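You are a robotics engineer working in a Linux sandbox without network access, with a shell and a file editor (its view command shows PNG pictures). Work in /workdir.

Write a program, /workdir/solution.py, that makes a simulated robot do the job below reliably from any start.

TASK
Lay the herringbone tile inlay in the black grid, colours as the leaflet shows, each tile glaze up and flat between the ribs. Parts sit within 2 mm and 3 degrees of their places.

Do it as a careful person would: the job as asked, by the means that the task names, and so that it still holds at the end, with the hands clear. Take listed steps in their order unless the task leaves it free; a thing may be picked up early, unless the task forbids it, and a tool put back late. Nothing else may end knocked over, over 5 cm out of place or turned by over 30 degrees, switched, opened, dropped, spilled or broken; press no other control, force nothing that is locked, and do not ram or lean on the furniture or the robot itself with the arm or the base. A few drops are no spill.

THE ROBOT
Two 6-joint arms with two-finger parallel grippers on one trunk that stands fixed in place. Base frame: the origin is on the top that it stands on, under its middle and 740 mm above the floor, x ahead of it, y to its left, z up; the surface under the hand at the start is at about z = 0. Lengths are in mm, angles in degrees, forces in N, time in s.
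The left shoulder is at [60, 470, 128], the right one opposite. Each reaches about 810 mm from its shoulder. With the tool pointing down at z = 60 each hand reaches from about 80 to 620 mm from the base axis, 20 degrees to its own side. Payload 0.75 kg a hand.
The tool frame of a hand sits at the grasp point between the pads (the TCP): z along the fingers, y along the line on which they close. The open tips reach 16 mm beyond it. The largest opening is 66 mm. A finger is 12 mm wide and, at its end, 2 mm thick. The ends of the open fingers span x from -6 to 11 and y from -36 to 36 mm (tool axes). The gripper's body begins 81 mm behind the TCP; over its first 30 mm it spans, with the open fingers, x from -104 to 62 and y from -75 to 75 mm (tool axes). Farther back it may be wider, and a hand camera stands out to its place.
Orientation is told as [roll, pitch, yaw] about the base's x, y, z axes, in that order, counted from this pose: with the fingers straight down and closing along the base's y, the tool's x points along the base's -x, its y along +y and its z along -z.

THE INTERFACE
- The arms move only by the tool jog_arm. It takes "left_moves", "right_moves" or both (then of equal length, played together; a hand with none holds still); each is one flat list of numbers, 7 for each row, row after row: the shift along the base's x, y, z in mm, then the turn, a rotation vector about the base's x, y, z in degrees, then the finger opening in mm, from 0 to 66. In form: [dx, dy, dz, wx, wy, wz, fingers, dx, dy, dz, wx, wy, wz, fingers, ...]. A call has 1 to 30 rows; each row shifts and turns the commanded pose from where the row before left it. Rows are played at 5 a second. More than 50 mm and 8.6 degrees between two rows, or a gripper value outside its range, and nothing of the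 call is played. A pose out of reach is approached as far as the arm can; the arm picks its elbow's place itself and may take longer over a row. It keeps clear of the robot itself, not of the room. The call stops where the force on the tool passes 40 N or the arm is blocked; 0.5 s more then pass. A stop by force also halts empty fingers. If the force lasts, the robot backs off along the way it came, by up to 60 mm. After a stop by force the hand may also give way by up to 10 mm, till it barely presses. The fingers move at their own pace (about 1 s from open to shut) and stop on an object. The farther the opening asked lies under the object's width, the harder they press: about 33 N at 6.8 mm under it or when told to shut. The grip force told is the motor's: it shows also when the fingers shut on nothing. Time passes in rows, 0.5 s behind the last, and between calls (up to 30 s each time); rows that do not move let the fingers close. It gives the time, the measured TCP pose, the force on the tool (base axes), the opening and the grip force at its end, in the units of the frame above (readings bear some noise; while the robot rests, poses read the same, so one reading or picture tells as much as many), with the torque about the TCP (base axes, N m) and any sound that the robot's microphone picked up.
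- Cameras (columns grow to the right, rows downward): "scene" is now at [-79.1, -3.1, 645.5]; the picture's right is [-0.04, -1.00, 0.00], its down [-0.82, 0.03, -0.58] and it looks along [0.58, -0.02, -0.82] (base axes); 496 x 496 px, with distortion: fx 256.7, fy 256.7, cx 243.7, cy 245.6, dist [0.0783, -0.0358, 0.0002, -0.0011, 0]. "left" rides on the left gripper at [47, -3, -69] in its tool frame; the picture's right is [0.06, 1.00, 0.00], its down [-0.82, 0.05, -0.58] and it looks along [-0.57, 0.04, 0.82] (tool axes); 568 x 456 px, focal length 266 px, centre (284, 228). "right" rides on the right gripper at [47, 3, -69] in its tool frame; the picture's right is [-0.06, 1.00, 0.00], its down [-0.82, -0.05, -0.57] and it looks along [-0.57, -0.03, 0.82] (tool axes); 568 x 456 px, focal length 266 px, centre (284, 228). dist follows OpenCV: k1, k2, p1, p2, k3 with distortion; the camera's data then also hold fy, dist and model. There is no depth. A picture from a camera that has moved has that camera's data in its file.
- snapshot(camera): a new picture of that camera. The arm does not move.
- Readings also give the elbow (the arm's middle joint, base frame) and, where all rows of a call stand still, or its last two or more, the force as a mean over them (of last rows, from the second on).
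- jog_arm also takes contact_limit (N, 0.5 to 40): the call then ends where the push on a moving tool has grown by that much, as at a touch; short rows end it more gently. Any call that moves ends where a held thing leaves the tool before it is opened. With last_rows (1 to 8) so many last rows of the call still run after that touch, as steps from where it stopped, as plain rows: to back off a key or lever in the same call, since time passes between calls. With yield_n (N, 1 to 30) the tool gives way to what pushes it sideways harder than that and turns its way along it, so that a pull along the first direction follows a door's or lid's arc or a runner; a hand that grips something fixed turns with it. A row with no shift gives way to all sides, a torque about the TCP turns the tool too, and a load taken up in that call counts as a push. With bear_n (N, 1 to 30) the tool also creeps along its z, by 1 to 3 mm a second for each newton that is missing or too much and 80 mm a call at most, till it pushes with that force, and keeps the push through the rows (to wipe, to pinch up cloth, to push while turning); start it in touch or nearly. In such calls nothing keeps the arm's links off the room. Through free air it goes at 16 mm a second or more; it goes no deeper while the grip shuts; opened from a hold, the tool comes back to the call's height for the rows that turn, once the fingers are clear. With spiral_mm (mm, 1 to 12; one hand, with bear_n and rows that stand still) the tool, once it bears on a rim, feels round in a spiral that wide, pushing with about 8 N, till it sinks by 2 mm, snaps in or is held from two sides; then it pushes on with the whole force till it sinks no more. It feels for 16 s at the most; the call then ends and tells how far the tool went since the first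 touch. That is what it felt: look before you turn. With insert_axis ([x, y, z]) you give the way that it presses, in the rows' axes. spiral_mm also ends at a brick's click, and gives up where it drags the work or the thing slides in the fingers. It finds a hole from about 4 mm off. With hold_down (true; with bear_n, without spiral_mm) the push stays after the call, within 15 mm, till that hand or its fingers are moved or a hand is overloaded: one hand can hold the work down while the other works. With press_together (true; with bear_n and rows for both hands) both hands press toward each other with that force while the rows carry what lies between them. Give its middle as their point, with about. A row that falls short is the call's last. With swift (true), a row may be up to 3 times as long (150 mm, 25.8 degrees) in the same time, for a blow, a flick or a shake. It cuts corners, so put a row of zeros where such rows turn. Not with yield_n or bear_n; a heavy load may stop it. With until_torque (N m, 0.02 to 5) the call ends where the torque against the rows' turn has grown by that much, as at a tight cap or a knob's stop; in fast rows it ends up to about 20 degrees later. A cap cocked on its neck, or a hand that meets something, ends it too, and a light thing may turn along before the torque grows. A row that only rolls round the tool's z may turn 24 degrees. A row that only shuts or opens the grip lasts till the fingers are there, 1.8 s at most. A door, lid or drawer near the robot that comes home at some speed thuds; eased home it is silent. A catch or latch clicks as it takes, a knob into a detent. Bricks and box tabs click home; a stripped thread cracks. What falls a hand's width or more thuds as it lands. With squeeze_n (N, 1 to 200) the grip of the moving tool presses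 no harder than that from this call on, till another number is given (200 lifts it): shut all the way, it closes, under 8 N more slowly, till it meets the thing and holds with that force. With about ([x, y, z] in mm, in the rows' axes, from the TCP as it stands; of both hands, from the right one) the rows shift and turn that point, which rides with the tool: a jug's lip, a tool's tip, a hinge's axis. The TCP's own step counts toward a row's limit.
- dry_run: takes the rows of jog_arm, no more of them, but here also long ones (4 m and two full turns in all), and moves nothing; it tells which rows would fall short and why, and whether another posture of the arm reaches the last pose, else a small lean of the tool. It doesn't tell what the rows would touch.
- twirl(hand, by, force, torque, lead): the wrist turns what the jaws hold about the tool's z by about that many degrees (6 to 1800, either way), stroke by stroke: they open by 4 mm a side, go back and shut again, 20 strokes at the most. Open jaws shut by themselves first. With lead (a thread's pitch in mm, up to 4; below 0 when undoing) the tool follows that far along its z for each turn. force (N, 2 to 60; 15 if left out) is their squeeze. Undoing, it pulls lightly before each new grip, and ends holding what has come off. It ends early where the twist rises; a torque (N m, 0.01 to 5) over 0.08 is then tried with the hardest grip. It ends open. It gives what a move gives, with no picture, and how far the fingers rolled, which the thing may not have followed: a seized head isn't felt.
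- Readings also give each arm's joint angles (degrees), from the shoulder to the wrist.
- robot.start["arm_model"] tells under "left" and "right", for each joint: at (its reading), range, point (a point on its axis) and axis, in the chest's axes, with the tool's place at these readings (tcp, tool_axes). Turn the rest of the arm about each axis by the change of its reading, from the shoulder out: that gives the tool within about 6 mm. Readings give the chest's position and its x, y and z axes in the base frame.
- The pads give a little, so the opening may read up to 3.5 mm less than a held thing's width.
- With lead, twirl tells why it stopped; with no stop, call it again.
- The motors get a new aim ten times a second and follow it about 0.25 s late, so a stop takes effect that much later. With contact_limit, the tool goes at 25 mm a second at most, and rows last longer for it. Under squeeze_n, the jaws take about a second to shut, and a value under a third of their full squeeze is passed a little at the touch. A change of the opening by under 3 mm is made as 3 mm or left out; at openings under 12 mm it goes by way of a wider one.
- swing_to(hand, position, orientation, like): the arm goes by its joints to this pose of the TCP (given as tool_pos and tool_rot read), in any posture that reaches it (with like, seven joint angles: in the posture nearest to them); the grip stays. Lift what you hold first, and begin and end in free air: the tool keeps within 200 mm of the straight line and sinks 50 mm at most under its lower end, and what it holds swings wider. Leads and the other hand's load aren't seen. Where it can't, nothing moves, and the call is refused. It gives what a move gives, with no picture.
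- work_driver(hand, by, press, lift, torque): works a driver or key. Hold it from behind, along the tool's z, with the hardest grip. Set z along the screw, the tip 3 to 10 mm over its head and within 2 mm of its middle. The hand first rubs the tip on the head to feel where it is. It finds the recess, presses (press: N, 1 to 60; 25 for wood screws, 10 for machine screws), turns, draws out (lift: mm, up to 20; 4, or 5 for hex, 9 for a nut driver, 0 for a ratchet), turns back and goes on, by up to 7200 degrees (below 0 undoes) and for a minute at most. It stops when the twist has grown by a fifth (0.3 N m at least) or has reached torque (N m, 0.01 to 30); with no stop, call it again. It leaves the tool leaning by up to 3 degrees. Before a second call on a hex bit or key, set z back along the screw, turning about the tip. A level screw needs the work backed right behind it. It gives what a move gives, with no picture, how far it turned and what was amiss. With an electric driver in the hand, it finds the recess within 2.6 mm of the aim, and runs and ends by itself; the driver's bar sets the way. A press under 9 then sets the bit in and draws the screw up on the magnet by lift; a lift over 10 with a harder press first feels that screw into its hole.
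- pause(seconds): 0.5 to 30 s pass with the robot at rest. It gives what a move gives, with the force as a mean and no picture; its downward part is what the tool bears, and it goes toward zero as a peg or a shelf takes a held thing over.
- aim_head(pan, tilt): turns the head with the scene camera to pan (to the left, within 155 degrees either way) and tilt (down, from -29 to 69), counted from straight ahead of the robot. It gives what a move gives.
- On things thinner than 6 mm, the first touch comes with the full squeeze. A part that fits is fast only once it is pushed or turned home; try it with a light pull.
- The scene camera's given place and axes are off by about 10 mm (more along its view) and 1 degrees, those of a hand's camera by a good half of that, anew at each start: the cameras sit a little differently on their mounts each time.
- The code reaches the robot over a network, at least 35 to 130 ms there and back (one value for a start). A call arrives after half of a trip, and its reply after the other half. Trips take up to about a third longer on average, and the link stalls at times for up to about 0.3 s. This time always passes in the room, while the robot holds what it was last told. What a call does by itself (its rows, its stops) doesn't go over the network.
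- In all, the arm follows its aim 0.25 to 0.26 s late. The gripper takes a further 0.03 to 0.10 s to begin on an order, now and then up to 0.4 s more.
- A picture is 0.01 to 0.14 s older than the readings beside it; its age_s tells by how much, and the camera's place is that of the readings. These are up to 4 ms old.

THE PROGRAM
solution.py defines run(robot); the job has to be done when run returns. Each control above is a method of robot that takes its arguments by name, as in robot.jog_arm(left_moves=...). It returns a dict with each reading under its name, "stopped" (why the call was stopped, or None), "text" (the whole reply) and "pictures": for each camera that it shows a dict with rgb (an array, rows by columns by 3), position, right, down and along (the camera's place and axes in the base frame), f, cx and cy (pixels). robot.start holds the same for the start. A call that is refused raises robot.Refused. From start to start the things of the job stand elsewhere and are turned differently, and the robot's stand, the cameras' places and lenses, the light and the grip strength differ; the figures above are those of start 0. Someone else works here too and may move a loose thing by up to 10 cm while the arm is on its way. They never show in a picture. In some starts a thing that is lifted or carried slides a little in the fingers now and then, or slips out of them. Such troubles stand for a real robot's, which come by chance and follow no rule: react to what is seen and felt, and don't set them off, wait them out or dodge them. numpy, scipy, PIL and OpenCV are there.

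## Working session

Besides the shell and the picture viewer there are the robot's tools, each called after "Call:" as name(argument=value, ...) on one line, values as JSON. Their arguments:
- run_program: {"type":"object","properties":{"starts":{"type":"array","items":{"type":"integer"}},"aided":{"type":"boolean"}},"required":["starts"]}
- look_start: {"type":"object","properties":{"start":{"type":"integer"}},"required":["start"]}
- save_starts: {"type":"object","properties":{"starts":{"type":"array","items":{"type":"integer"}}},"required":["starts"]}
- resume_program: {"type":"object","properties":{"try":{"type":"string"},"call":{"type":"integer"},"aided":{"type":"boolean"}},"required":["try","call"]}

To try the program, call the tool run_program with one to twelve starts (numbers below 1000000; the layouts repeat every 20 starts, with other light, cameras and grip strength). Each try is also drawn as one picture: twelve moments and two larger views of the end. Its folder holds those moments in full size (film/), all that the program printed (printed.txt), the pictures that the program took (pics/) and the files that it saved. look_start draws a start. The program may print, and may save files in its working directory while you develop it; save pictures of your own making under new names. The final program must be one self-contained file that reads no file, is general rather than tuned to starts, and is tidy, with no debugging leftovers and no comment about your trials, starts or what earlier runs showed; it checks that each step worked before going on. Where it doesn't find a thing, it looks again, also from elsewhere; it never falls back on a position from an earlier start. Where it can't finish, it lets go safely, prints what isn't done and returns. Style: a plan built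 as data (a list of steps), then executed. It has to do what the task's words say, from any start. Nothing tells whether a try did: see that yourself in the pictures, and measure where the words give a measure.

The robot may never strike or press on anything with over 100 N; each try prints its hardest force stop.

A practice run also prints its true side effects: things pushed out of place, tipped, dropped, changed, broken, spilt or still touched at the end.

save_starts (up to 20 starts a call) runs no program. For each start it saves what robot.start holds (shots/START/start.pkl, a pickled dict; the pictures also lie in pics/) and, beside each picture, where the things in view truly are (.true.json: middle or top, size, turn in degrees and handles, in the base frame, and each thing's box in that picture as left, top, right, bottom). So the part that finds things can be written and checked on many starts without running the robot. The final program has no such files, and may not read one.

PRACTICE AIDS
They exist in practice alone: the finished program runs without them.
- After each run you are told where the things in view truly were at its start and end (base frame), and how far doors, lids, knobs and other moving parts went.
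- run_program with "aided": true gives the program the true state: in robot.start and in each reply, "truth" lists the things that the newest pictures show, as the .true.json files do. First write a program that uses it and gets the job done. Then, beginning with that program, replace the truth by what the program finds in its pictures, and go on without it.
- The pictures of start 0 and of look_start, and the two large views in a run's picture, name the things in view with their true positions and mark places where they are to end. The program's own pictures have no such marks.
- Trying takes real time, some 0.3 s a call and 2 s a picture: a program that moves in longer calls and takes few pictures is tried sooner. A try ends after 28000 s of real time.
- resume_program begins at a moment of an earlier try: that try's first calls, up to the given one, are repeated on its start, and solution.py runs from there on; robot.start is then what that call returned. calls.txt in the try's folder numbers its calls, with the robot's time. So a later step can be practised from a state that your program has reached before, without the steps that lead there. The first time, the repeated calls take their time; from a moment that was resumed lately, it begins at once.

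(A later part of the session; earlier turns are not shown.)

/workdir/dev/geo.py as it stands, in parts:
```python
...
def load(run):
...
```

```bash
cd /workdir && cat src/30_models.py src/40_arm.py dev/trial1.py dev/hooks.py
```

```text
# ---------------------------------------------------------------- the things and their edges

class Trouble(Exception):
    """A step did not go as it should."""


@dataclass(eq=False)
class Tile:
    """A tile where it lies, or a pocket as the tile that belongs in it."""
    colour: str
    length: float
    pose: np.ndarray

    @property
    def half(self):
        return np.array([self.length, WIDTH]) / 2

    def turnings(self):
        """The poses that are all the same to this tile."""
        step = 90 if self.length == WIDTH else 180
        return [self.pose @ flat_pose(0, 0, 0, angle * DEG) for angle in range(0, 360, step)]

    def box(self, margin):
        return self.pose @ pose((0, 0, -THICKNESS / 2)), np.r_[self.half, THICKNESS / 2] + margin

    def edges(self, eye):
        """Outline of the rounded glaze, in the tile's frame; of white only the face stands out."""
        parts = []
        for axis, (half_length, half_width) in zip(np.eye(3), (self.half, self.half[::-1])):
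            side = half_width - 0.25
            profile = ([(side, -0.2)] if self.colour == "white" else
                       [(side - 0.5, 0), (side, -0.5), (side, 0.5 - GLAZE), (side - 0.5, -GLAZE)])
            section = [(sign * y, z) for sign in (1, -1) for y, z in profile]
            end = axis * (half_length - 2)
            parts += bar_edges(-end, end, section, eye, self.colour)
        return joined(parts)

    def __str__(self):
        return f"{'square' if self.length == WIDTH else 'long'} {self.colour} tile"


def cell_middle(row, column):
    return FIELD - (np.array([row, column]) + 0.5) * PITCH


def all_cells():
    return product(range(len(CELLS)), range(len(CELLS[0])))


def make_pockets():
    pockets = {}
    for name in sorted(set("".join(CELLS))):
        middles = np.array([cell_middle(r, c) for r, c in all_cells() if CELLS[r][c] == name])
        yaw = 90 * DEG * (np.ptp(middles[:, 1]) > 0)
        pockets[name] = Tile("", len(middles) * PITCH - JOINT, flat_pose(*middles.mean(0), FLOOR_Z + THICKNESS, yaw))
    return pockets


def grid_edges(eye, laid=(), others=()):
    """Ribs, frame and laid tiles as seen from eye, less what these or other tiles hide."""
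    parts = []
    for (row, column), (down, right) in product(all_cells(), ((0, 1), (1, 0))):
        if (row + down, column + right) in all_cells() and CELLS[row][column] != CELLS[row + down][column + right]:
            middle = np.r_[cell_middle(row + down / 2, column + right / 2), 0]
            end = np.array([right, down, 0]) * (PITCH / 2 - 4)
            parts += bar_edges(middle - end, middle + end, RIB_SECTION, eye, "rib")
    for axis, sign in product((0, 1), (1, -1)):
        out, along = sign * np.eye(3)[axis], np.eye(3)[1 - axis]
        for beyond, inward, material in ((0.2, out, "wall"), (RIM, -out, "rim")):
            middle, end = out * (FIELD[axis] + beyond) + UP * RIM_Z, along * (FIELD[1 - axis] + beyond - 2)
            if (middle - eye) @ out > 0:
                parts.append(line_edges(middle - end, middle + end, inward, material))
    owned = [(None, joined(parts))]
    owned += [(tile, moved_edges(tile.pose, tile.edges(apply(inverse(tile.pose), eye)))) for tile in laid]
    edges = joined([part for _, part in owned])
    keep = norm(edges.point - eye, axis=1) < 2.5 * (eye[2] - FLOOR_Z)
    for tile in (*laid, *others):
        own = np.concatenate([np.full(len(part.point), owner is tile) for owner, part in owned])
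        keep &= own | ~hidden(edges.point, eye, *tile.box((2, 2, 0) if tile in laid else 3))
    return edges.only(keep)


def on_finger(points, gap, side):
    return (np.array(points) + (0, gap / 2, 0)) * (1, side, 1)


def finger_edges(gap):
    return joined([line_edges(*on_finger((start, end), gap, side), np.multiply(inward, (1, side, 1)), "finger", 1.5)
                   for side in (1, -1) for start, end, inward in FINGER_EDGES])


def camera_pose(picture):
    axes = np.array([picture["right"], picture["down"], picture["along"]]).T
    return pose(picture["position"], Rotation.from_matrix(axes).as_matrix())


def hand_view(picture):
    return View(picture["rgb"], picture["f"], (picture["cx"] - 0.5, picture["cy"] - 0.5))


# ---------------------------------------------------------------- the arms

class Chain:
    """Kinematics of an arm in the base frame."""

    def __init__(self, start, side):
        model, chest = start["arm_model"][side], np.array(start["chest position"])
        self.used = [i for i, axis in enumerate(model["axis"]) if any(axis)]
        self.home = np.radians(model["at"])[self.used]
        self.limits = np.radians(model["range"])[self.used]
        self.points = np.array(model["point"])[self.used] + chest
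        self.axes = np.array(model["axis"])[self.used]
        self.tool = pose(model["tcp"] + chest, Rotation.from_matrix(np.transpose(model["tool_axes"])).as_matrix())
        self.shoulder, elbow, wrist = self.points[[1, 2, 4]]
        self.span = norm(elbow - self.shoulder) + norm(wrist - elbow)
        self.wrist = apply(inverse(self.tool), wrist)

    def forward(self, joints):
        """The tool's pose, and its shift and turn for each joint."""
        frame, points, axes = np.eye(4), [], []
        for point, axis, angle in zip(self.points, self.axes, joints - self.home):
            points.append(apply(frame, point))
            axes.append(frame[:3, :3] @ axis)
            rotation = turn(axis * angle)
            frame = frame @ pose(point - rotation @ point, rotation)
        tool = frame @ self.tool
        return tool, np.c_[np.cross(axes, tool[:3, 3] - points), axes].T

    def solve(self, tool, joints):
        lever = np.repeat([1, norm(self.wrist)], 3)
        for _ in range(60):
            now, gain = self.forward(joints)
            miss = np.r_[tool[:3, 3] - now[:3, 3], turn_of(tool @ inverse(now))] * lever
            if norm(miss) < 0.005:
                break
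            gain = gain * lever[:, None]
            step = np.linalg.solve(gain.T @ gain + 10 * np.eye(6), gain.T @ miss)
            joints = joints + step / max(1, abs(step).max() / 0.3)
        return joints

    def posture(self, tool):
        """Joint angles for a pose with the elbow up and the wrist unflipped; None if out of reach."""
        wrist = apply(tool, self.wrist) - self.shoulder
        if norm(wrist) > self.span - 3:
            return None
        at_home = apply(self.tool, self.wrist) - self.shoulder
        swing = np.arctan2(wrist[1], wrist[0]) - np.arctan2(at_home[1], at_home[0])
        joints = np.r_[self.home[0] + swing * self.axes[0, 2], np.radians([15, 90, 0, 75, 0])]
        joints[5] = yaw_of(inverse(self.forward(joints)[0]) @ tool) * (self.axes[5] @ self.tool[:3, 2])
        joints = wrap(self.solve(tool, joints))
        inside = (joints > self.limits[:, 0] + 3 * DEG) & (joints < self.limits[:, 1] - 3 * DEG)
        return joints if inside.all() else None


class Arm:
    """An arm with its hand camera.

    The joints rest short of their aim by their friction, so each is aimed beyond its goal by a
    lead, which is learnt for either direction from where the joint comes to rest. What the camera
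    sees of the grid tells how far the tool truly lies from its reading.
    """

    def __init__(self, robot, side):
        self.robot, self.side = robot, side
        self.chain = Chain(robot.start, side)
        self.grid = np.eye(4)       # the grid's pose in the base frame
        self.offset = np.eye(4)     # shift of the true tool from its reading, and turn about it
        self.joints = self.chain.home
        self.note(robot.start)
        self.aim, self.opening = self.reading, min(self.gap, 66.0)
        self.leads = np.radians([[-0.15, -0.9, -1.3, -0.1, 0.1, -0.15], [0.15, 0.6, -0.4, 0.1, 0.6, 0.15]])
        picture = robot.start["pictures"][side]
        self.told_mount = inverse(self.reading) @ camera_pose(picture)
        self.mount = self.told_mount

    def note(self, reply):
        angles = Rotation.from_euler("xyz", reply[f"{self.side}_tool_rot"], degrees=True)
        self.reading = pose(reply[f"{self.side}_tool_pos"], angles.as_matrix() @ POINTING_DOWN)
        self.joints = self.chain.solve(self.reading, np.radians(reply[f"{self.side}_joint angles"])[self.chain.used])
        self.gap = reply[f"{self.side}_finger_gap"]

    @property
    def tool(self):
        read = inverse(self.grid) @ self.reading
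        return pose(read[:3, 3] + self.offset[:3, 3], self.offset[:3, :3] @ read[:3, :3])

    @property
    def camera(self):
        return self.tool @ self.mount

    def as_read(self, tool):
        """The reading at which the tool truly has this pose."""
        return self.grid @ pose(tool[:3, 3] - self.offset[:3, 3], self.offset[:3, :3].T @ tool[:3, :3])

    def play(self, aims):
        for first in range(0, len(aims), 30):
            rows, last = [], self.aim
            for aim in aims[first:first + 30]:
                rows += [*(aim - last)[:3, 3], *(turn_of(aim @ inverse(last)) / DEG), self.opening]
                last = aim
            reply = self.robot.jog_arm(**{f"{self.side}_moves": [float(value) for value in rows]})
            self.aim = last
            self.note(reply)
            DEV_call(self, reply)  #DEV
            if reply["stopped"]:
                self.aim = self.reading
                raise Trouble(f"the {self.side} arm stopped: {reply['stopped']}")

    def set_fingers(self, opening):
        self.opening = opening
        self.play([self.aim] * 4)

    def step(self, path, moving=True, learn=True):
        """Go through a list of joint angles; joints that are not `moving` are left at rest."""
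        aims, middle, half = [], self.leads.mean(0), (self.leads[1] - self.leads[0]) / 2
        for before, after in zip([self.joints, *path], path):
            way = np.clip((after - before) / (0.02 * DEG), -1, 1) * moving
            if not aims:
                aims.append(before + middle + 0.8 * half * way)
            aims.append(np.where(moving, after, self.joints) + middle + half * way)
        self.play([self.chain.forward(aim)[0] for aim in aims])
        short = path[-1] - self.joints
        DEV_step(self, path, way, short)  #DEV
        if learn:
            for joint in np.flatnonzero(abs(way) == 1):
                change = np.clip(0.6 * short[joint], -0.5 * DEG, 0.5 * DEG)
                self.leads[:, joint] += change * (np.array([0.3, 1]) if way[joint] > 0 else np.array([1, 0.3]))

    def goal(self, tool):
        joints = self.chain.posture(self.as_read(tool))
        if joints is None:
            raise Trouble(f"the {self.side} arm does not reach {tool[:3, 3].round()}")
        return joints

    def move(self, tool, pace=25.0, learn=True):
        """Go straight to a pose, by about `pace` mm a row, easing in and out."""
        first, last = self.joints, self.goal(tool)
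        start, end = self.reading[:3, 3], self.as_read(tool)[:3, 3]
        count = int(1.3 * max(norm(end - start) / pace, norm(last - first) / (5 * DEG))) + 2
        path = []
        for time in np.arange(1, count + 1) / count:
            part = 0.4 * time + 0.6 * time ** 2 * (3 - 2 * time)
            joints = first + part * (last - first)
            axes = self.chain.forward(joints)[0][:3, :3]
            path.append(self.chain.solve(pose(start + part * (end - start), axes), joints))
        self.step(path, learn=learn)

    def miss(self, tool):
        """How far the ends of a held tile may be from where this pose of the tool would put them."""
        now = self.tool
        return np.hypot(norm((tool - now)[:3, 3]), norm(turn_of(tool @ inverse(now))) * LENGTH / 2)

    def settle(self, tool, tolerance, tries=10):
        """Creep the last millimetres, moving only the joints that are still off."""
        goal = self.goal(tool)
        levers = np.maximum(norm(self.chain.forward(goal)[1][:3], axis=0), LENGTH / 2)
        for count in range(tries):
            if self.miss(tool) < tolerance:
                break
            self.step([goal], moving=abs(goal - self.joints) * levers > 0.4 * tolerance)
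        DEV_say(f"settle {count} {self.miss(tool):.2f}")  #DEV

    def look(self):
        """A view from the hand's camera, with the fingers masked out."""
        picture = self.robot.snapshot(camera=self.side)["pictures"][self.side]
        self.reading = camera_pose(picture) @ inverse(self.told_mount)
        view = hand_view(picture)
        fingers = np.zeros_like(view.free)
        for side in (1, -1):
            outline = apply(inverse(self.mount), on_finger(FINGER_OUTLINE, self.gap, side))
            cv2.fillPoly(fingers, [view.project(outline).astype(np.int32)], 1)
        view.free[cv2.dilate(fingers, np.ones((11, 11))) > 0] = 0
        DEV_view(view, picture, self)  #DEV
        return view

    def calibrate(self, picture):
        """Find the camera's true seat on the hand from the fingers' outlines."""
        fit = hand_view(picture).fit(lambda eye: finger_edges(self.gap), inverse(self.told_mount),
                                     spread(5, 0.5, self.told_mount[:3, 3]), 60)
        if fit.share > 0.8:
            self.mount = inverse(fit.pose)
        return fit.share > 0.8

    def locate(self, view, laid, others, shift, angle):
        """Correct the tool's pose by the grid in view; tells whether the grid was recognised."""
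        fit = view.fit(lambda eye: grid_edges(eye, laid, others), inverse(self.camera),
                       spread(shift, angle, self.tool[:3, 3]), int(6 + 7 * shift))
        if fit.good:
            tool, read = inverse(self.mount @ fit.pose), inverse(self.grid) @ self.reading
            self.offset = pose((tool - read)[:3, 3], tool[:3, :3] @ read[:3, :3].T)
        DEV_say(f"locate {fit.share:.2f} {fit.weakest:.2f} n{fit.count} offset {DEV_p(self.offset)}")  #DEV
        return fit.good

    def find(self, view, tile, others, shift, angle):
        """The pose of a tile near its supposed one, or None."""
        def model(eye):
            edges = tile.edges(eye)
            for other in others:
                frame, half = other.box((1, 1, 0))
                edges = edges.only(~hidden(edges.point, eye, inverse(tile.pose) @ frame, half))
            return edges

        fit = view.fit(model, inverse(self.camera) @ tile.pose, spread(shift, angle), int(8 + 6 * np.max(shift)))
        DEV_say(f"find {tile} {fit.share:.2f} {fit.weakest:.2f} n{fit.count} d {DEV_p(inverse(tile.pose) @ self.camera @ fit.pose)}")  #DEV
        return self.camera @ fit.pose if fit.good else None

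def grip_pose(lean, shift=0.0, depth=GRIP_DEPTH):
    return pose((shift, 0, -depth), turn((0, -lean, 0)) @ POINTING_DOWN) @ pose(-FINGER_TIP)
COL='blue white yellow white green green red red white white yellow blue'.split()
def run(robot):
    tr=robot.start['truth']
    G=np.array([t for t in tr if t['name']=='setting grid'][0]['centre']);G[2]=0
    tiles=[Tile(c,t['size'][0],flat_pose(*(t['centre']-G)[:2],23,t['yaw']*DEG)) for t,c in zip(tr,COL)]
    pockets=make_pockets()
    for p,c in zip(pockets.values(),'blue white yellow green green white red white red white yellow blue'.split()): p.colour=c
    arms={h:Arm(robot,h) for h in ('left','right')}
    park={h:pose(np.array([200,s*470,220])-G,POINTING_DOWN) for h,s in (('left',1),('right',-1))}
    for h,a in arms.items():
        a.grid=pose(G); assert a.calibrate(robot.start['pictures'][h]); a.opening=OPEN
        a.move(park[h])
    for h,a in arms.items():
        s=1 if h=='left' else -1
        a.move(pose((-80,s*100,110),POINTING_DOWN)); assert a.locate(a.look(),[],[],6,2); a.move(park[h])
    laid=[];prev=None
    for name,p in pockets.items():
        best=None
        for (h,a),t,lean in product(arms.items(),[t for t in tiles if t.colour==p.colour],(0,8,15,22,30)):
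            g=grip_pose(lean*DEG)
            for A,B in product(t.turnings(),p.turnings()):
                W=[a.as_read(raised(X@g,LOOK_HEIGHT)) for X in (A,B)]
                if max(norm(apply(w,a.chain.wrist)-a.chain.shoulder) for w in W)>a.chain.span-10: continue
                q=[a.chain.posture(w) for w in W]
                if any(x is None for x in q): continue
                cost=lean+(abs(q[0][5])+abs(q[1][5]))/DEG/30+norm((A-B)[:3,3])/30
                if best is None or cost<best[0]: best=(cost,a,t,g,A,B,lean)
        _,a,t,g,A,B,lean=best
        DEV_say(f'==== {name} {t} {a.side} lean {lean}')
        if prev is not None and prev is not a: prev.move(park[prev.side])
        prev=a; tiles.remove(t); t.pose=A; a.opening=OPEN
        a.move(raised(t.pose@g,LOOK_HEIGHT))
        X=a.find(a.look(),t,[],(6,6,3),(1,1,4))
        if X is None:
            u=min([u for u in robot.snapshot(camera='scene')['truth']+robot.snapshot(camera=a.side)['truth'] if u.get('size',[0])[0]==t.length and all(norm(u['centre']-G-o.pose[:3,3])>15 for o in tiles+laid)],key=lambda u:norm(u['centre']-G-t.pose[:3,3]))
            t.pose=flat_pose(*(u['centre']-G)[:2],23,u['yaw']*DEG); t.pose=max(t.turnings(),key=lambda T:T[:3,0]@A[:3,0])
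            a.move(raised(t.pose@g,LOOK_HEIGHT)); X=a.find(a.look(),t,[],(6,6,3),(1,1,4))
        t.pose=X
        a.move(raised(t.pose@g,12),8); a.settle(raised(t.pose@g,12),1.5)
        t.pose=a.find(a.look(),t,[],1.5,1)
        a.move(t.pose@g,4); a.settle(t.pose@g,.8)
        X=a.find(a.look(),t,[],1.5,1); DEV_say('pregrip '+DEV_p(g@inverse(a.tool)@X))
        a.set_fingers(SHUT); DEV_say(f'gap {a.gap} {DEVLOG[-1]["grip"]}')
        hold=inverse(g)
        def held(v):
            nonlocal hold
            t.pose=a.tool@hold; X=a.find(v,t,[],2,2)
            if X is not None: t.pose=X; hold=inverse(a.tool)@X
            DEV_say(f'hold {DEV_p(g@hold)} gap {a.gap}')
        a.move(raised(t.pose@g,LOOK_HEIGHT),10); held(a.look())
        for hgt,tol,sg in ((30,None,3),(14,.8,1),(RELEASE_HEIGHT,None,1)):
            T=raised(B,hgt)@inverse(hold)
            a.move(T,25 if hgt==30 else 3,learn=hgt>10)
            if tol: a.settle(T,tol)
            v=a.look(); held(v); a.locate(v,laid,[t],sg,sg*.4); DEV_say(f'at {hgt}: {DEV_p(inverse(B)@a.tool@hold)}')
            if tol: a.settle(raised(B,hgt)@inverse(hold),tol)
        a.set_fingers(LOOSE); DEV_say(f'gap {a.gap}')
        a.move(raised(T,LOOK_HEIGHT),6,learn=False)
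        t.pose=B; v=a.look(); a.locate(v,laid,[t],1.5,.5); X=a.find(v,t,laid,2,2)
        if X is not None: t.pose=X
        laid.append(t)
    prev.move(park[prev.side])

import pickle, os, time
np.set_printoptions(precision=2, suppress=True, linewidth=200)
DEVLOG = []; DEVTXT = []; DEVN = [0, 0]
def DEV_p(T):
    return '[' + ' '.join('%.1f' % v for v in T[:3, 3]) + ' | ' + ' '.join('%.1f' % v for v in turn_of(T) / DEG) + ']'
def DEV_say(s): DEVTXT.append(f'c{DEVN[1]} v{DEVN[0]} {s}')
def DEV_call(arm, reply):
    h = arm.side
    DEVLOG.append(dict(k='call', n=DEVN[1], side=h, aim=arm.aim, reading=arm.reading, q=arm.joints, gap=arm.gap, F=reply[h + '_force'], grip=reply[h + '_grasp_force'], t=reply['time_s']))
    extra = [l for l in reply['text'].split('\n') if not l.startswith(('left', 'right', 'time_s', 'chest', 'head'))]
    if extra or reply['stopped']: DEV_say(f"TEXT {extra} {reply['stopped']}")
def DEV_step(arm, path, way, short):
    DEVLOG[-1].update(goal=path[-1], way=way, short=short, leads=arm.leads.copy(), rows=len(path))
def DEV_view(view, picture, arm):
    DEVN[0] += 1; view.n = DEVN[0]; view.im = np.ascontiguousarray(np.clip(view.rgb, 0, 255).astype('uint8')[..., ::-1])
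    DEVLOG.append(dict(k='view', n=view.n, call=DEVN[1], side=arm and arm.side, tool=arm and arm.tool, mount=arm and arm.mount, gap=arm and arm.gap, truth=DEVTRUTH[0],
                       pic={k: (cv2.imencode('.png', v)[1] if k == 'rgb' else v) for k, v in picture.items()}))
    view.log = DEVLOG[-1]; view.log['fits'] = []
def DEV_fit(v):
    if not hasattr(v, 'log'): return
    frame, edges, place, found, st, miss = v.last
    v.log['fits'].append((v.project(apply(frame, edges.point)).astype('f4'), found, frame))
DEVTRUTH = [None]
class DEVRobot:
    def __init__(s, r): s.r = r; s.start = r.start; s.Refused = r.Refused
    def __getattr__(s, k):
        def f(**kw):
            out = getattr(s.r, k)(**kw); DEVN[1] += 1; DEVTRUTH[0] = out.get('truth'); return out
        return f
def DEV_dump():
    pickle.dump(DEVLOG, open('log.pkl', 'wb')); open('log.txt', 'w').write('\n'.join(DEVTXT) + '\n')
_run = run
def run(robot):
    t = time.time()
    try: _run(DEVRobot(robot))
    finally: DEV_say('real time %.0f' % (time.time() - t)); DEV_dump()
```

```bash
cd /workdir && cat dev/core.py dev/show.py dev/mont.py dev/trial2.py dev/steps.py; ls runs/008_start0 runs/008_start0/film; cat runs/008_start0/log.txt | cut -c1-150; python3 -c "
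import pickle
s=pickle.load(open('shots/0/start.pkl','rb'))
print(s.keys()); print({k:v for k,v in s['pictures']['scene'].items() if k!='rgb'}); print(s['arm_model']['left'])"
```

```text
import glob
def DEV_fit(v): pass
for f in ('00_head','10_geom','20_edges'): exec(open(f'/workdir/src/{f}.py').read())
import pickle
np.set_printoptions(precision=2,suppress=True,linewidth=200)
def campose(p):
    u,_,vt=np.linalg.svd(np.array([p['right'],p['down'],p['along']]).T); return pose(p['position'],u@vt)
def toolpose(r,h): return pose(r[h+'_tool_pos'],Rotation.from_euler('xyz',r[h+'_tool_rot'],degrees=True).as_matrix()@np.diag([-1.,1,-1]))
def mkview(p): return View(p['rgb'],p['f'],(p['cx']-.5,p['cy']-.5))
def measured(v):
    frame,edges,place,found,st,miss=v.last
    seen=moved_edges(frame,edges); px=v.project(seen.point); al=v.project(seen.point+.1*seen.along)-px; al/=norm(al,axis=1,keepdims=True)
    ac=al[:,::-1]*[1,-1]; ac*=np.sign(np.sum(ac*(v.project(seen.point+.1*seen.inward)-px),1))[:,None]
    return px+ac*place[:,None],ac,found,edges,px
def draw(v,im=None):
    if im is None: im=np.clip(v.rgb[...,::-1],0,255).astype('uint8').copy()
    m,ac,found,e,px=measured(v)
    for a,f in zip(px,found): cv2.circle(im,tuple(np.round(a*8).astype(int).tolist()),8,(0,255,0) if f else (255,0,255),-1,cv2.LINE_AA,3)
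    return im
def mont(ims,cols,out,sc=1):
    ims=list(ims)
    while len(ims)%cols: ims.append(ims[0]*0)
    m=np.vstack([np.hstack(ims[k:k+cols]) for k in range(0,len(ims),cols)]); cv2.imwrite(out,cv2.resize(m,None,fx=sc,fy=sc,interpolation=cv2.INTER_AREA))
import sys,pickle,cv2,numpy as np
# show.py run scale cols view numbers
L={e['n']:e for e in pickle.load(open('runs/'+sys.argv[1]+'/log.pkl','rb')) if e['k']=='view'}
sc=float(sys.argv[2]);cols=int(sys.argv[3]);ims=[]
for n in sys.argv[4:]:
    e=L[int(n.rstrip('r'))];im=cv2.imdecode(e['pic']['rgb'],1)[...,::-1].copy()
    if e['side'] is None: im=cv2.resize(im,(568,568))[56:512].copy()
    elif not n.endswith('r'):
      for px,found,_ in e['fits']:
        for a,f in zip(px,found): cv2.circle(im,tuple(np.round(a*8).astype(int).tolist()),8,(0,255,0) if f else (255,0,255),-1,cv2.LINE_AA,3)
    cv2.putText(im,n,(4,450),0,.7,(0,255,255),2);ims.append(im)
while len(ims)%cols: ims.append(ims[0]*0)
m=np.vstack([np.hstack(ims[k:k+cols]) for k in range(0,len(ims),cols)]); cv2.imwrite('dev/a.png',cv2.resize(m,None,fx=sc,fy=sc,interpolation=cv2.INTER_AREA if sc<1 else cv2.INTER_CUBIC))
import sys,cv2,numpy as np
# usage: mont.py out cols scale [rot] files...
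out=sys.argv[1];cols=int(sys.argv[2]);sc=float(sys.argv[3]);fs=sys.argv[4:]
rot=False
if fs[0]=='rot': rot=True;fs=fs[1:]
ims=[]
for f in fs:
    im=cv2.imread(f)
    if rot: im=im[::-1,::-1].copy()
    im=cv2.resize(im,None,fx=sc,fy=sc,interpolation=cv2.INTER_CUBIC if sc>1 else cv2.INTER_AREA)
    cv2.putText(im,f.split('/')[-1][:-4],(4,14),0,0.5,(0,255,255),1)
    ims.append(im)
h=max(i.shape[0] for i in ims);w=max(i.shape[1] for i in ims)
ims=[cv2.copyMakeBorder(i,0,h-i.shape[0],0,w-i.shape[1],0) for i in ims]
while len(ims)%cols: ims.append(ims[0]*0)
cv2.imwrite(out,np.vstack([np.hstack(ims[k:k+cols]) for k in range(0,len(ims),cols)]))

def run(robot):
    rng=np.random.default_rng(1)
    arms={h:Arm(robot,h) for h in ('left','right')}
    DEV_say(robot.dry_run(left_moves=[0,0,10,0,0,0,66])['text'][:600])
    for (h,a),s in zip(arms.items(),(1,-1)):
        r=robot.swing_to(hand=h,position=[250,s*450,220],orientation=[0,0,0]); a.note(r); DEV_call(a,r); DEV_say(str(r['time_s'])+DEV_p(a.reading@pose(axes=POINTING_DOWN)))
        a.aim=pose([250,s*450,220],POINTING_DOWN); a.play([a.aim]*3); DEV_say(DEV_p(a.reading@pose(axes=POINTING_DOWN)))
    for (h,a),s in zip(arms.items(),(1,-1)):
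        a.leads*=0
        for rad in (280,400,480,540,570,350,450,520,560,575):
            az=-s*rng.uniform(45,60)*DEG
            T=pose((60+rad*np.cos(az),s*470+rad*np.sin(az),80),turn((0,0,az+rng.uniform(-1,1)))@POINTING_DOWN)
            a.move(T,learn=False); q=a.goal(T); way=rng.choice([-1,1],6)
            for k in range(4):
                way=-way if k%2 else rng.choice([-1,1],6)
                size=np.radians([1,2.5,2.5,1.5,2,1.5])
                for part,rows in ((1,5),(.1,1)):
                    path=[q+way*size*part*t for t in ([.5,.7,.85,.95,1] if rows>1 else [1])]; q=path[-1]
                    a.play([a.chain.forward(x)[0] for x in path]); DEVLOG[-1].update(qa=q,w=way,part=part,rad=rad)
        a.move(pose([250,s*450,220],POINTING_DOWN),learn=False)
import sys,pickle,numpy as np
np.set_printoptions(precision=2,suppress=True,linewidth=200,floatmode='fixed',sign=' ')
for e in pickle.load(open('runs/'+sys.argv[1]+'/log.pkl','rb')):
    if e['k']=='call' and 'way' in e and int(sys.argv[2])<=e['n']<=int(sys.argv[3]):
        print(e['n'],e['rows'],'%.1f'%e['t'],''.join('-0+'[int(np.sign(w))+1] for w in e['way']),np.degrees(e['short']),np.degrees(e['leads'][:,:3].T.ravel()),'el%.0f'%np.degrees(e['q'][2]))
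runs/008_start0:
calls.txt
film
film.png
log.pkl
log.txt
pics
printed.txt
solution.py

runs/008_start0/film:
00_0s.png
01_21s.png
02_44s.png
03_60s.png
04_78s.png
05_96s.png
06_117s.png
07_145s.png
08_171s.png
09_200s.png
10_237s.png
11_267s.png
c6 v1 locate 0.91 0.61 n403 offset [1.6 0.6 -1.7 | 1.9 -1.5 -3.4]
c10 v2 locate 0.88 0.63 n413 offset [-3.3 2.1 1.8 | 1.4 0.5 -2.4]
c11 v2 ==== A square blue tile left lean 0
c13 v3 find square blue tile 0.93 0.84 n41 d [3.8 -0.8 -2.3 | 0.0 0.3 0.5]
c20 v3 settle 6 0.81
c21 v4 find square blue tile 1.00 1.00 n44 d [-1.0 0.4 0.6 | 0.1 -0.4 0.3]
c25 v4 settle 3 0.38
c26 v5 find square blue tile 1.00 1.00 n44 d [-0.1 0.2 -0.1 | 0.1 -0.1 0.2]
c26 v5 pregrip [-0.0 0.1 -0.7 | 0.1 -0.2 0.3]
c27 v5 gap 47.4 32.1
c29 v6 find square blue tile 1.00 1.00 n35 d [-0.2 0.1 -0.6 | 0.0 -0.2 0.2]
c29 v6 hold [-0.2 0.1 -0.6 | 0.0 -0.2 0.2] gap 47.4
c31 v7 find square blue tile 0.64 0.43 n21 d [1.5 -0.5 -1.0 | -0.0 0.5 -0.6]
c31 v7 hold [1.3 -0.4 -1.6 | 0.0 0.3 -0.4] gap 47.4
c31 v7 locate 0.86 0.31 n216 offset [0.3 0.3 -2.2 | 2.0 -1.1 -3.0]
c31 v7 at 30: [1.4 -3.5 19.9 | -1.8 1.3 0.7]
c42 v7 settle 9 0.65
c43 v8 find square blue tile 0.86 0.61 n30 d [-2.6 0.3 0.8 | -1.2 -1.8 0.3]
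c43 v8 hold [-1.2 -0.1 -0.8 | -1.2 -1.5 -0.1] gap 47.4
c43 v8 locate 0.82 0.38 n161 offset [0.0 -0.1 -2.4 | 2.0 -1.2 -3.0]
c43 v8 at 14: [-2.9 0.2 14.8 | -1.1 -2.0 -0.3]
c53 v8 settle 9 0.91
c55 v9 find square blue tile 0.80 0.63 n28 d [-0.2 0.1 0.4 | -0.5 -1.1 0.1]
c55 v9 hold [-1.4 -0.1 -0.4 | -1.7 -2.6 -0.0] gap 47.4
c55 v9 locate 0.92 0.84 n158 offset [0.5 -0.1 -1.2 | 2.4 -1.2 -3.3]
c55 v9 at 3.0: [-0.2 0.9 4.5 | -0.5 -1.0 -0.5]
c56 v9 gap 51.5
c58 v10 locate 0.87 0.74 n350 offset [1.0 -0.2 -2.1 | 2.1 -1.0 -3.0]
c58 v10 find square blue tile 0.84 0.63 n37 d [-2.0 0.1 3.1 | -0.1 -0.7 -0.5]
c58 v10 ==== B long white tile left lean 8
c60 v11 find long white tile 0.11 0.00 n8 d [15.8 0.4 4.2 | -0.0 -0.4 0.1]
c64 v12 find long white tile 1.00 1.00 n56 d [0.7 2.2 -0.8 | 0.2 -0.1 1.2]
c71 v12 settle 6 1.37
c72 v13 find long white tile 1.00 1.00 n56 d [-0.1 0.2 -0.1 | 0.1 -0.0 0.1]
c75 v13 settle 2 0.58
c76 v14 find long white tile 1.00 1.00 n56 d [0.2 -0.0 0.1 | 0.1 -0.0 0.0]
c76 v14 pregrip [1.1 -0.3 -0.4 | 0.0 0.2 0.5]
c77 v14 gap 47.7 32.7
c79 v15 find long white tile 0.79 0.43 n37 d [0.4 0.0 -0.5 | 0.1 0.3 0.3]
c79 v15 hold [0.4 0.0 -0.5 | 0.1 0.3 0.3] gap 47.7
c82 v16 find long white tile 1.00 1.00 n47 d [0.1 0.0 0.0 | 0.0 0.1 -0.0]
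c82 v16 hold [0.5 0.0 -0.5 | 0.2 0.4 0.3] gap 47.7
c82 v16 locate 0.93 0.78 n71 offset [0.6 -1.8 -1.4 | 3.1 -1.9 -2.6]
c82 v16 at 30: [-1.4 -4.8 27.0 | 0.4 -2.6 0.3]
c93 v16 settle 9 1.80
c94 v17 find long white tile 1.00 1.00 n47 d [-0.0 0.0 0.1 | -0.2 0.5 -0.0]
c94 v17 hold [0.5 0.0 -0.4 | 0.0 0.9 0.3] gap 47.7
c94 v17 locate 0.84 0.71 n59 offset [0.3 -2.0 -1.4 | 3.0 -1.7 -2.5]
c94 v17 at 14: [1.4 -0.2 14.8 | -0.3 0.4 0.1]
c104 v17 settle 9 2.26
c106 v18 find long white tile 1.00 1.00 n47 d [-0.1 0.0 0.0 | -0.0 -0.1 0.0]
c106 v18 hold [0.4 0.1 -0.4 | -0.0 0.8 0.3] gap 47.7
c106 v18 locate 0.75 0.61 n41 offset [0.1 -1.4 -0.4 | 3.1 -1.6 -2.5]
c106 v18 at 3.0: [0.4 -2.4 3.8 | -0.5 -0.6 -0.1]
c107 v18 gap 51.8
c109 v19 locate 0.79 0.66 n121 offset [-0.3 -1.8 -1.8 | 3.0 -2.1 -2.4]
c109 v19 find long white tile 0.98 0.96 n53 d [-0.4 -1.8 0.8 | 0.7 -0.0 0.5]
c109 v19 ==== C square yellow tile right lean 15
c113 v20 find square yellow tile 0.89 0.68 n39 d [-2.5 0.6 0.7 | -0.2 0.2 -0.3]
c118 v20 settle 4 0.83
c119 v21 find square yellow tile 0.86 0.61 n38 d [0.2 0.2 -0.1 | -0.2 0.2 0.1]
c126 v21 settle 6 0.29
c127 v22 find square yellow tile 0.66 0.45 n29 d [0.5 0.1 0.1 | -0.1 0.0 0.0]
c127 v22 pregrip [0.3 0.4 0.1 | -0.1 0.1 -0.1]
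c128 v22 gap 47.4 31.6
c130 v23 find square yellow tile 0.75 0.55 n24 d [-0.1 0.0 -0.1 | -0.2 0.1 -0.0]
c130 v23 hold [-0.1 0.0 -0.1 | -0.2 0.1 -0.0] gap 47.4
c133 v24 find square yellow tile 0.94 0.71 n30 d [0.1 0.0 -0.3 | -0.2 0.2 -0.2]
c133 v24 hold [0.0 0.1 -0.4 | -0.4 0.4 -0.2] gap 47.4
c133 v24 locate 0.79 0.52 n143 offset [-0.3 3.0 2.7 | 1.8 0.3 -2.1]
c133 v24 at 30: [-2.8 -0.6 17.1 | 1.6 0.4 -0.1]
c144 v24 settle 9 0.91
c145 v25 find square yellow tile 0.94 0.71 n30 d [-0.1 -0.1 0.2 | -0.1 0.4 -0.0]
c145 v25 hold [-0.1 -0.0 -0.3 | -0.5 0.8 -0.3] gap 47.4
c145 v25 locate 0.80 0.67 n131 offset [-0.2 2.9 2.7 | 1.9 0.4 -2.1]
c145 v25 at 14: [-2.8 0.2 14.3 | -0.0 0.4 -0.3]
c152 v25 settle 7 0.30
c154 v26 find square yellow tile 0.88 0.56 n29 d [0.0 0.0 -0.0 | 0.2 0.0 0.1]
c154 v26 hold [-0.0 0.0 -0.3 | -0.4 0.8 -0.1] gap 47.4
c154 v26 locate 0.85 0.69 n101 offset [0.1 3.2 2.8 | 1.9 0.3 -2.1]
c154 v26 at 3.0: [-2.0 0.9 5.5 | 0.0 -0.2 0.1]
c155 v26 gap 51.5
c157 v27 locate 0.86 0.70 n209 offset [-0.4 2.5 2.2 | 2.0 0.4 -2.0]
c157 v27 find square yellow tile 0.64 0.51 n28 d [0.1 -0.2 -0.7 | 0.0 -0.9 -0.2]
c157 v27 ==== D long green tile left lean 0
c161 v28 find long green tile 1.00 1.00 n56 d [2.3 0.3 -0.6 | 0.3 0.6 1.5]
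c168 v28 settle 6 0.73
c169 v29 find long green tile 1.00 1.00 n56 d [0.6 -0.7 -0.0 | 0.4 0.2 0.1]
c177 v29 settle 7 0.53
c178 v30 find long green tile 1.00 1.00 n56 d [0.4 -0.4 -0.1 | 0.3 0.1 0.1]
c178 v30 pregrip [0.3 -0.9 -0.7 | 0.3 0.3 0.1]
c179 v30 gap 47.7 32.8
c181 v31 find long green tile 0.98 0.95 n46 d [1.3 0.0 -0.6 | 0.6 -0.2 0.2]
c181 v31 hold [1.3 0.0 -0.6 | 0.6 -0.2 0.2] gap 47.7
c182 v31 TEXT ['stopped in row 12 (left hand): the held thing left the tool; the commanded pose is now the measured one'] stopped in row 12 (left hand
c182 v31 real time 236
dict_keys(['stopped', 'text', 'time_s', 'left_tool_pos', 'left_tool_rot', 'left_force', 'left_ft_torque', 'left_finger_gap', 'left_grasp_force', 'left_joint angles', 'left_elbow', 'right_tool_pos', 'right_tool_rot', 'right_force', 'right_ft_torque', 'right_finger_gap', 'right_grasp_force', 'right_joint angles', 'right_elbow', 'chest position', 'chest axes', 'head pan, tilt', 'pictures', 'arm_model'])
{'position': array([-79.1,  -3.1, 645.5]), 'right': array([-0.0376, -0.9993,  0.    ]), 'down': array([-0.8169,  0.0308, -0.5759]), 'along': array([ 0.5755, -0.0217, -0.8175]), 'f': 256.7, 'cx': 243.7, 'cy': 245.6, 'fy': 256.7, 'dist': array([ 0.0783, -0.0358,  0.0002, -0.0011,  0.    ]), 'model': 'radial', 'age_s': 0.05}
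{'at': [55.86, 39.49, 0.01, 31.67, 0.06, 109.9, 55.54], 'range': [[-175.0, 175.0], [-104.0, 70.0], [0.0, 0.0], [2.0, 178.0], [-175.0, 175.0], [-105.0, 126.0], [-175.0, 175.0]], 'point': [[60.0, 470.0, -48.0], [60.0, 470.0, 0.0], [60.0, 470.0, 0.0], [192.9, 274.1, 193.7], [299.1, 117.4, 258.3], [352.2, 39.1, 290.5], [351.0, 40.6, 185.8]], 'axis': [[0.0, 0.0, -1.0], [0.8277, 0.5612, 0.0], [0.0, 0.0, 0.0], [0.8277, 0.5612, 0.0], [-0.5312, 0.7833, -0.3229], [0.8278, 0.561, -0.0009], [0.0112, -0.0149, 0.9998]], 'slides': [False, False, False, False, False, False, False], 'tcp': [350.1, 42.0, 90.8], 'tool_axes': [[-0.9999, 0.005, 0.0105], [0.0051, 0.9999, 0.0148], [-0.0104, 0.0149, -0.9998]]}
```

View /workdir/start0/pics/000_scene.png

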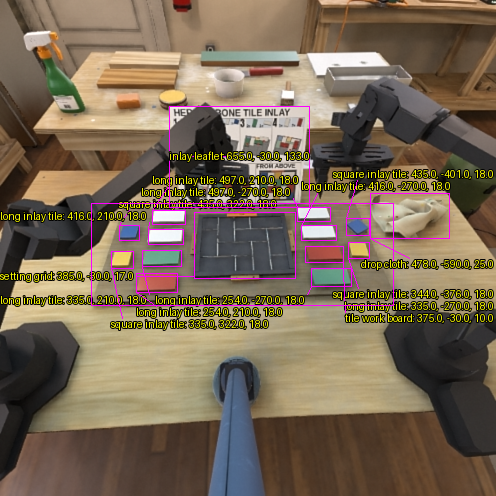

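```bash
cd /workdir && cat > dev/tmp.py <<'E'
import pickle,cv2,numpy as np
ims=[]
for s in (0,1,2,8):
    L=pickle.load(open(f'runs/005_start{s}/log.pkl','rb'))
    e=L[1]; print(type(e), e.keys() if hasattr(e,'keys') else len(e))
    p=e['pictures']['scene'] if 'pictures' in e else None
    im=p['rgb']
    if im.ndim<3: im=cv2.imdecode(im,1)
    print({k:v for k,v in p.items() if k!='rgb'})
    ims.append(im[...,::-1])
cv2.imwrite('dev/a.png',cv2.resize(np.vstack([np.hstack([i[30:330] for i in ims[:2]]),np.hstack([i[30:330] for i in ims[2:]])]),None,fx=1.8,fy=1.8,interpolation=cv2.INTER_CUBIC))
E
python3 dev/tmp.py; cat shots/0/pics/*scene*true.json | head -c 3000
```

```text
<class 'dict'> dict_keys(['stopped', 'text', 'taken', 'truth', 'pictures', 'tag'])
{'position': array([-79.1,  -3.1, 645.5]), 'right': array([-0.0376, -0.9993,  0.    ]), 'down': array([-0.8169,  0.0308, -0.5759]), 'along': array([ 0.5755, -0.0217, -0.8175]), 'f': 256.7, 'cx': 243.7, 'cy': 245.6, 'fy': 256.7, 'dist': array([ 0.0783, -0.0358,  0.0002, -0.0011,  0.    ]), 'model': 'radial', 'age_s': 0.032}
<class 'dict'> dict_keys(['stopped', 'text', 'taken', 'truth', 'pictures', 'tag'])
{'position': array([-68.7,  -3.2, 659.3]), 'right': array([-0.0356, -0.9994,  0.    ]), 'down': array([-0.7143,  0.0255, -0.6994]), 'along': array([ 0.6989, -0.0249, -0.7147]), 'f': 241.8, 'cx': 243.7, 'cy': 245.6, 'fy': 241.9, 'dist': array([ 0.0783, -0.0358,  0.0002, -0.0011,  0.    ]), 'model': 'radial', 'age_s': 0.094}
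<class 'dict'> dict_keys(['stopped', 'text', 'taken', 'truth', 'pictures', 'tag'])
{'position': array([-73.9,  -9.1, 652.4]), 'right': array([-0.1052, -0.9944,  0.    ]), 'down': array([-0.7631,  0.0807, -0.6412]), 'along': array([ 0.6376, -0.0675, -0.7674]), 'f': 245.0, 'cx': 243.7, 'cy': 245.6, 'fy': 245.1, 'dist': array([ 0.0783, -0.0358,  0.0002, -0.0011,  0.    ]), 'model': 'radial', 'age_s': 0.125}
<class 'dict'> dict_keys(['stopped', 'text', 'taken', 'truth', 'pictures', 'tag'])
{'position': array([-84.2,   4.1, 640.2]), 'right': array([ 0.0536, -0.9986,  0.    ]), 'down': array([-0.853 , -0.0458, -0.5199]), 'along': array([ 0.5191,  0.0279, -0.8542]), 'f': 228.0, 'cx': 243.7, 'cy': 245.6, 'fy': 228.1, 'dist': array([ 0.0783, -0.0358,  0.0002, -0.0011,  0.    ]), 'model': 'radial', 'age_s': 0.049}
{"time_s": 0.0, "things": [{"name": "square inlay tile", "centre": [435.0, 322.0, 18.0], "size": [49.0, 49.0, 11.0], "yaw": -90.0, "tilt": 0, "foot_top_z": [12.0, 23.0], "box": [119, 225, 139, 240]}, {"name": "long inlay tile", "centre": [416.0, 210.0, 18.0], "size": [101.0, 49.0, 11.0], "yaw": -90.0, "tilt": 0, "foot_top_z": [12.0, 23.0], "box": [148, 229, 183, 244]}, {"name": "square inlay tile", "centre": [344.0, -376.0, 18.0], "size": [49.0, 49.0, 11.0], "yaw": -5.0, "tilt": 0, "foot_top_z": [12.0, 23.0], "box": [348, 242, 369, 258]}, {"name": "long inlay tile", "centre": [497.0, -270.0, 18.0], "size": [101.0, 49.0, 11.0], "yaw": -90.0, "tilt": 0, "foot_top_z": [12.0, 23.0], "box": [297, 207, 330, 221]}, {"name": "long inlay tile", "centre": [254.0, -270.0, 18.0], "size": [101.0, 49.0, 11.0], "yaw": -90.0, "tilt": 0, "foot_top_z": [12.0, 23.0], "box": [311, 268, 351, 286]}, {"name": "long inlay tile", "centre": [335.0, 210.0, 18.0], "size": [101.0, 49.0, 11.0], "yaw":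 -90.0, "tilt": 0, "foot_top_z": [12.0, 23.0], "box": [142, 250, 181, 266]}, {"name": "long inlay tile", "centre": [335.0, -270.0, 18.0], "size": [101.0, 49.0, 11.0], "yaw": -90.0, "tilt": 0, "foot_top_z": [12.0, 23.0], "box": [305, 246, 343, 262]}, {"name": "long inlay tile", "centre": [254.0, 210.0, 18.0], "size": [101.0, 49.0, 11.0], "yaw": -90.0, "tilt": 0, "foot_top_z": [12.0, 23.0], "box": [136, 273, 177, 292]}, {"name": "long inlay tile", "centre": [497.0, 210.0, 18.0], "size": [101.0, 49.0, 11.0], "yaw": -90.0, "tilt": 0, "foot_top_z": [12.0, 23.0], "box": [152, 210, 185, 224]}, {"name": "long inlay tile", "centre": [416.0, -270.0, 18.0], "size": [101.0, 49.0, 11.0], "yaw": -90.0, "tilt": 0, "foot_top_z": [12.0, 23.0], "box": [301, 225, 336, 240]}, {"name": "square inlay tile", "centre": [335.0, 322.0, 18.0], "size": [49.0, 49.0, 11.0], "yaw": -90.0, "tilt": 0, "foot_top_z": [12.0, 23.0], "box": [111, 251, 133, 268]}, {"name": "square inlay tile", "centre": [435.0, -401.0, 18.0], "size": [49.0, 49.0, 11.0], "yaw": 119.0, "tilt": 0, "foot_top_z": [12.0, 23.0], "box": [346, 218, 369, 235]}, {"name": "setting grid", "centre": [385.0, -30.0, 17.0], "size": [288.0, 236.0, 10.0], "yaw": -90.0, "tilt": 0, "foot_top_z": [12.0, 22.0], "box": [194, 212, 295, 278]}, {"name": "tile work board", "centre": [375.0, -30.0, 10.0], "size": [800.0, 340.0, 20.0], "yaw": -90.0, "tilt": 0, "foot_top_z": [0.0, 20.0], "box": [91, 203, 393, 305]}, {"name": "inlay leaflet", "centre": [655.0, -30.0, 133.0], "size": [420.0, 193.0, 265.0], "yaw": -90.0, "tilt": 0, "foot_top_z": [0.0, 265.0], "box": [169, 106, 309, 207]}, {"name": "drop cloth", "centre": [478.0, -590.0, 25.0], "corners": [[415.0, -483.0, 16.0], [493.0, -716.0, 1.0], [543.0, -713.0, 20.0], [545.0, -482.0, 31.0]], "top_z": 86.0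, "own_corners": [[558.0, -687.0, 7.0], [511.0, -593.0, 1.0], [560.0, -512.0, 40.0], [396.0, -586.0, 3.0]], "lies_open": 0.16, "box": [370, 193, 449, 238]}]}
```

View /workdir/dev/a.png

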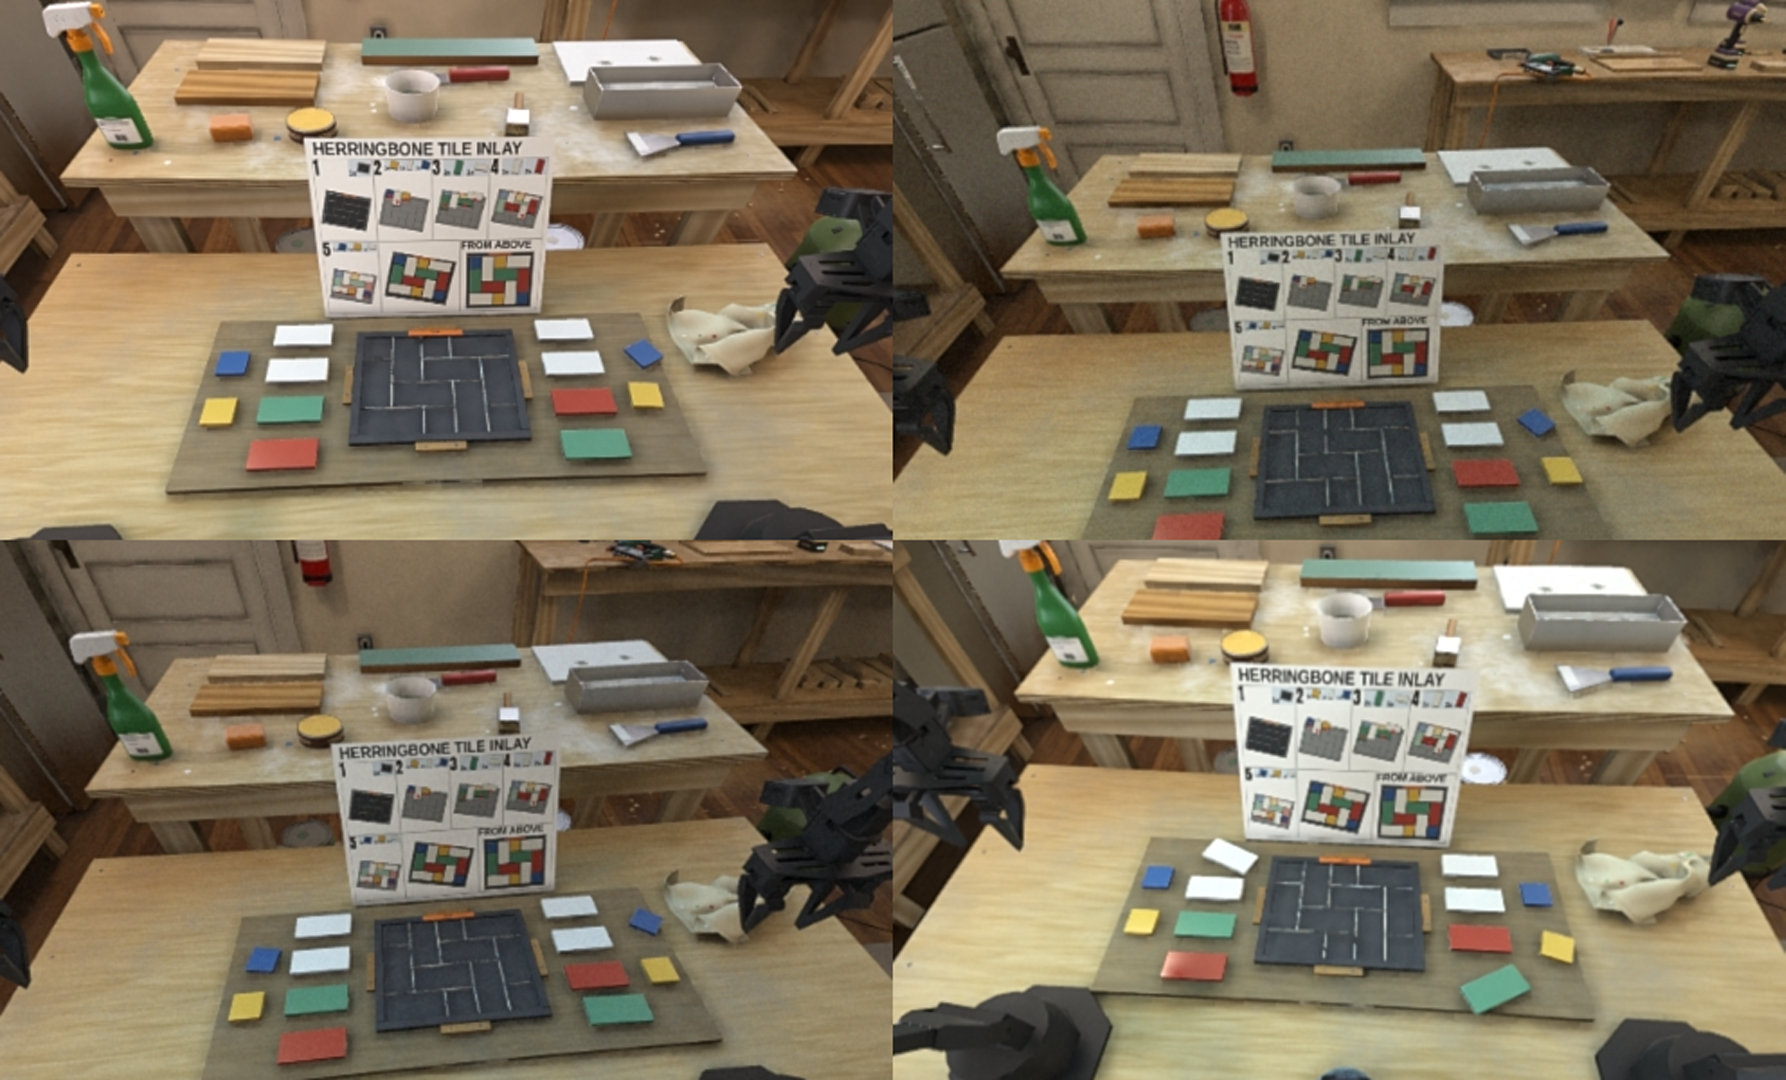

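```bash
cd /workdir && python3 dev/show.py 008_start0 0.9 3 7 8r 10 17 22 27; python3 - <<'E'
import json,glob
for s in range(20):
    T=json.load(open(glob.glob(f'/workdir/shots/{s}/pics/*scene*true.json')[0]))['things']
    g=[t for t in T if t['name']=='setting grid'][0]['centre']
    print(s,g[:2],[(i,int(t['centre'][0]-g[0]),int(t['centre'][1]-g[1]),int(t['yaw'])) for i,t in enumerate(T) if 'inlay tile' in t['name'] and t['yaw']!=-90])
E
```

```text
0 [385.0, -30.0] [(2, -41, -346, -5), (11, 50, -371, 119)]
1 [385.0, -30.0] [(11, 56, -366, 31)]
2 [385.0, -80.0] [(0, 43, 340, 79), (4, -118, -252, 89), (11, 61, -374, 51)]
3 [385.0, 20.0] [(5, -48, 230, -102), (6, -52, -228, 81), (7, -151, 232, 17), (9, 28, -224, 84), (10, -55, 338, 94)]
4 [385.0, 20.0] [(2, -38, -331, -93), (8, 124, 246, -89), (10, -65, 361, -67)]
5 [385.0, -130.0] [(2, -40, -372, 119)]
6 [385.0, -30.0] [(0, 55, 364, 171), (8, 123, 260, 75), (11, 70, -350, 79)]
7 [385.0, -30.0] [(2, -35, -363, 158), (3, 115, -253, -104)]
8 [335.0, 20.0] [(2, -59, -366, 162), (4, -142, -253, 118), (8, 111, 226, -115)]
9 [385.0, -30.0] [(7, -149, 259, -107), (8, 127, 269, 99), (11, 67, -344, -118)]
10 [385.0, -30.0] [(4, -149, -225, 135)]
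11 [385.0, -30.0] [(11, 62, -359, 28)]
12 [385.0, -30.0] [(4, -149, -256, -173)]
13 [385.0, -80.0] [(2, -51, -334, 72), (4, -146, -236, 89), (10, -65, 343, -47)]
14 [385.0, -30.0] [(0, 55, 371, -22), (6, -52, -220, 95), (9, 41, -260, -80), (11, 58, -368, -91)]
15 [385.0, -30.0] [(4, -142, -223, 113), (10, -61, 334, -179), (11, 48, -330, -99)]
16 [385.0, -30.0] [(2, -54, -366, 75), (7, -142, 227, -47), (8, 132, 269, -153), (10, -70, 362, -114)]
17 [335.0, 20.0] [(3, 115, -259, 87), (8, 126, 278, 94), (11, 59, -368, 125)]
18 [385.0, -30.0] [(0, 32, 358, 139), (11, 42, -371, 173)]
19 [385.0, -30.0] [(2, -32, -369, -179), (8, 119, 274, 96), (10, -67, 365, -6)]
```

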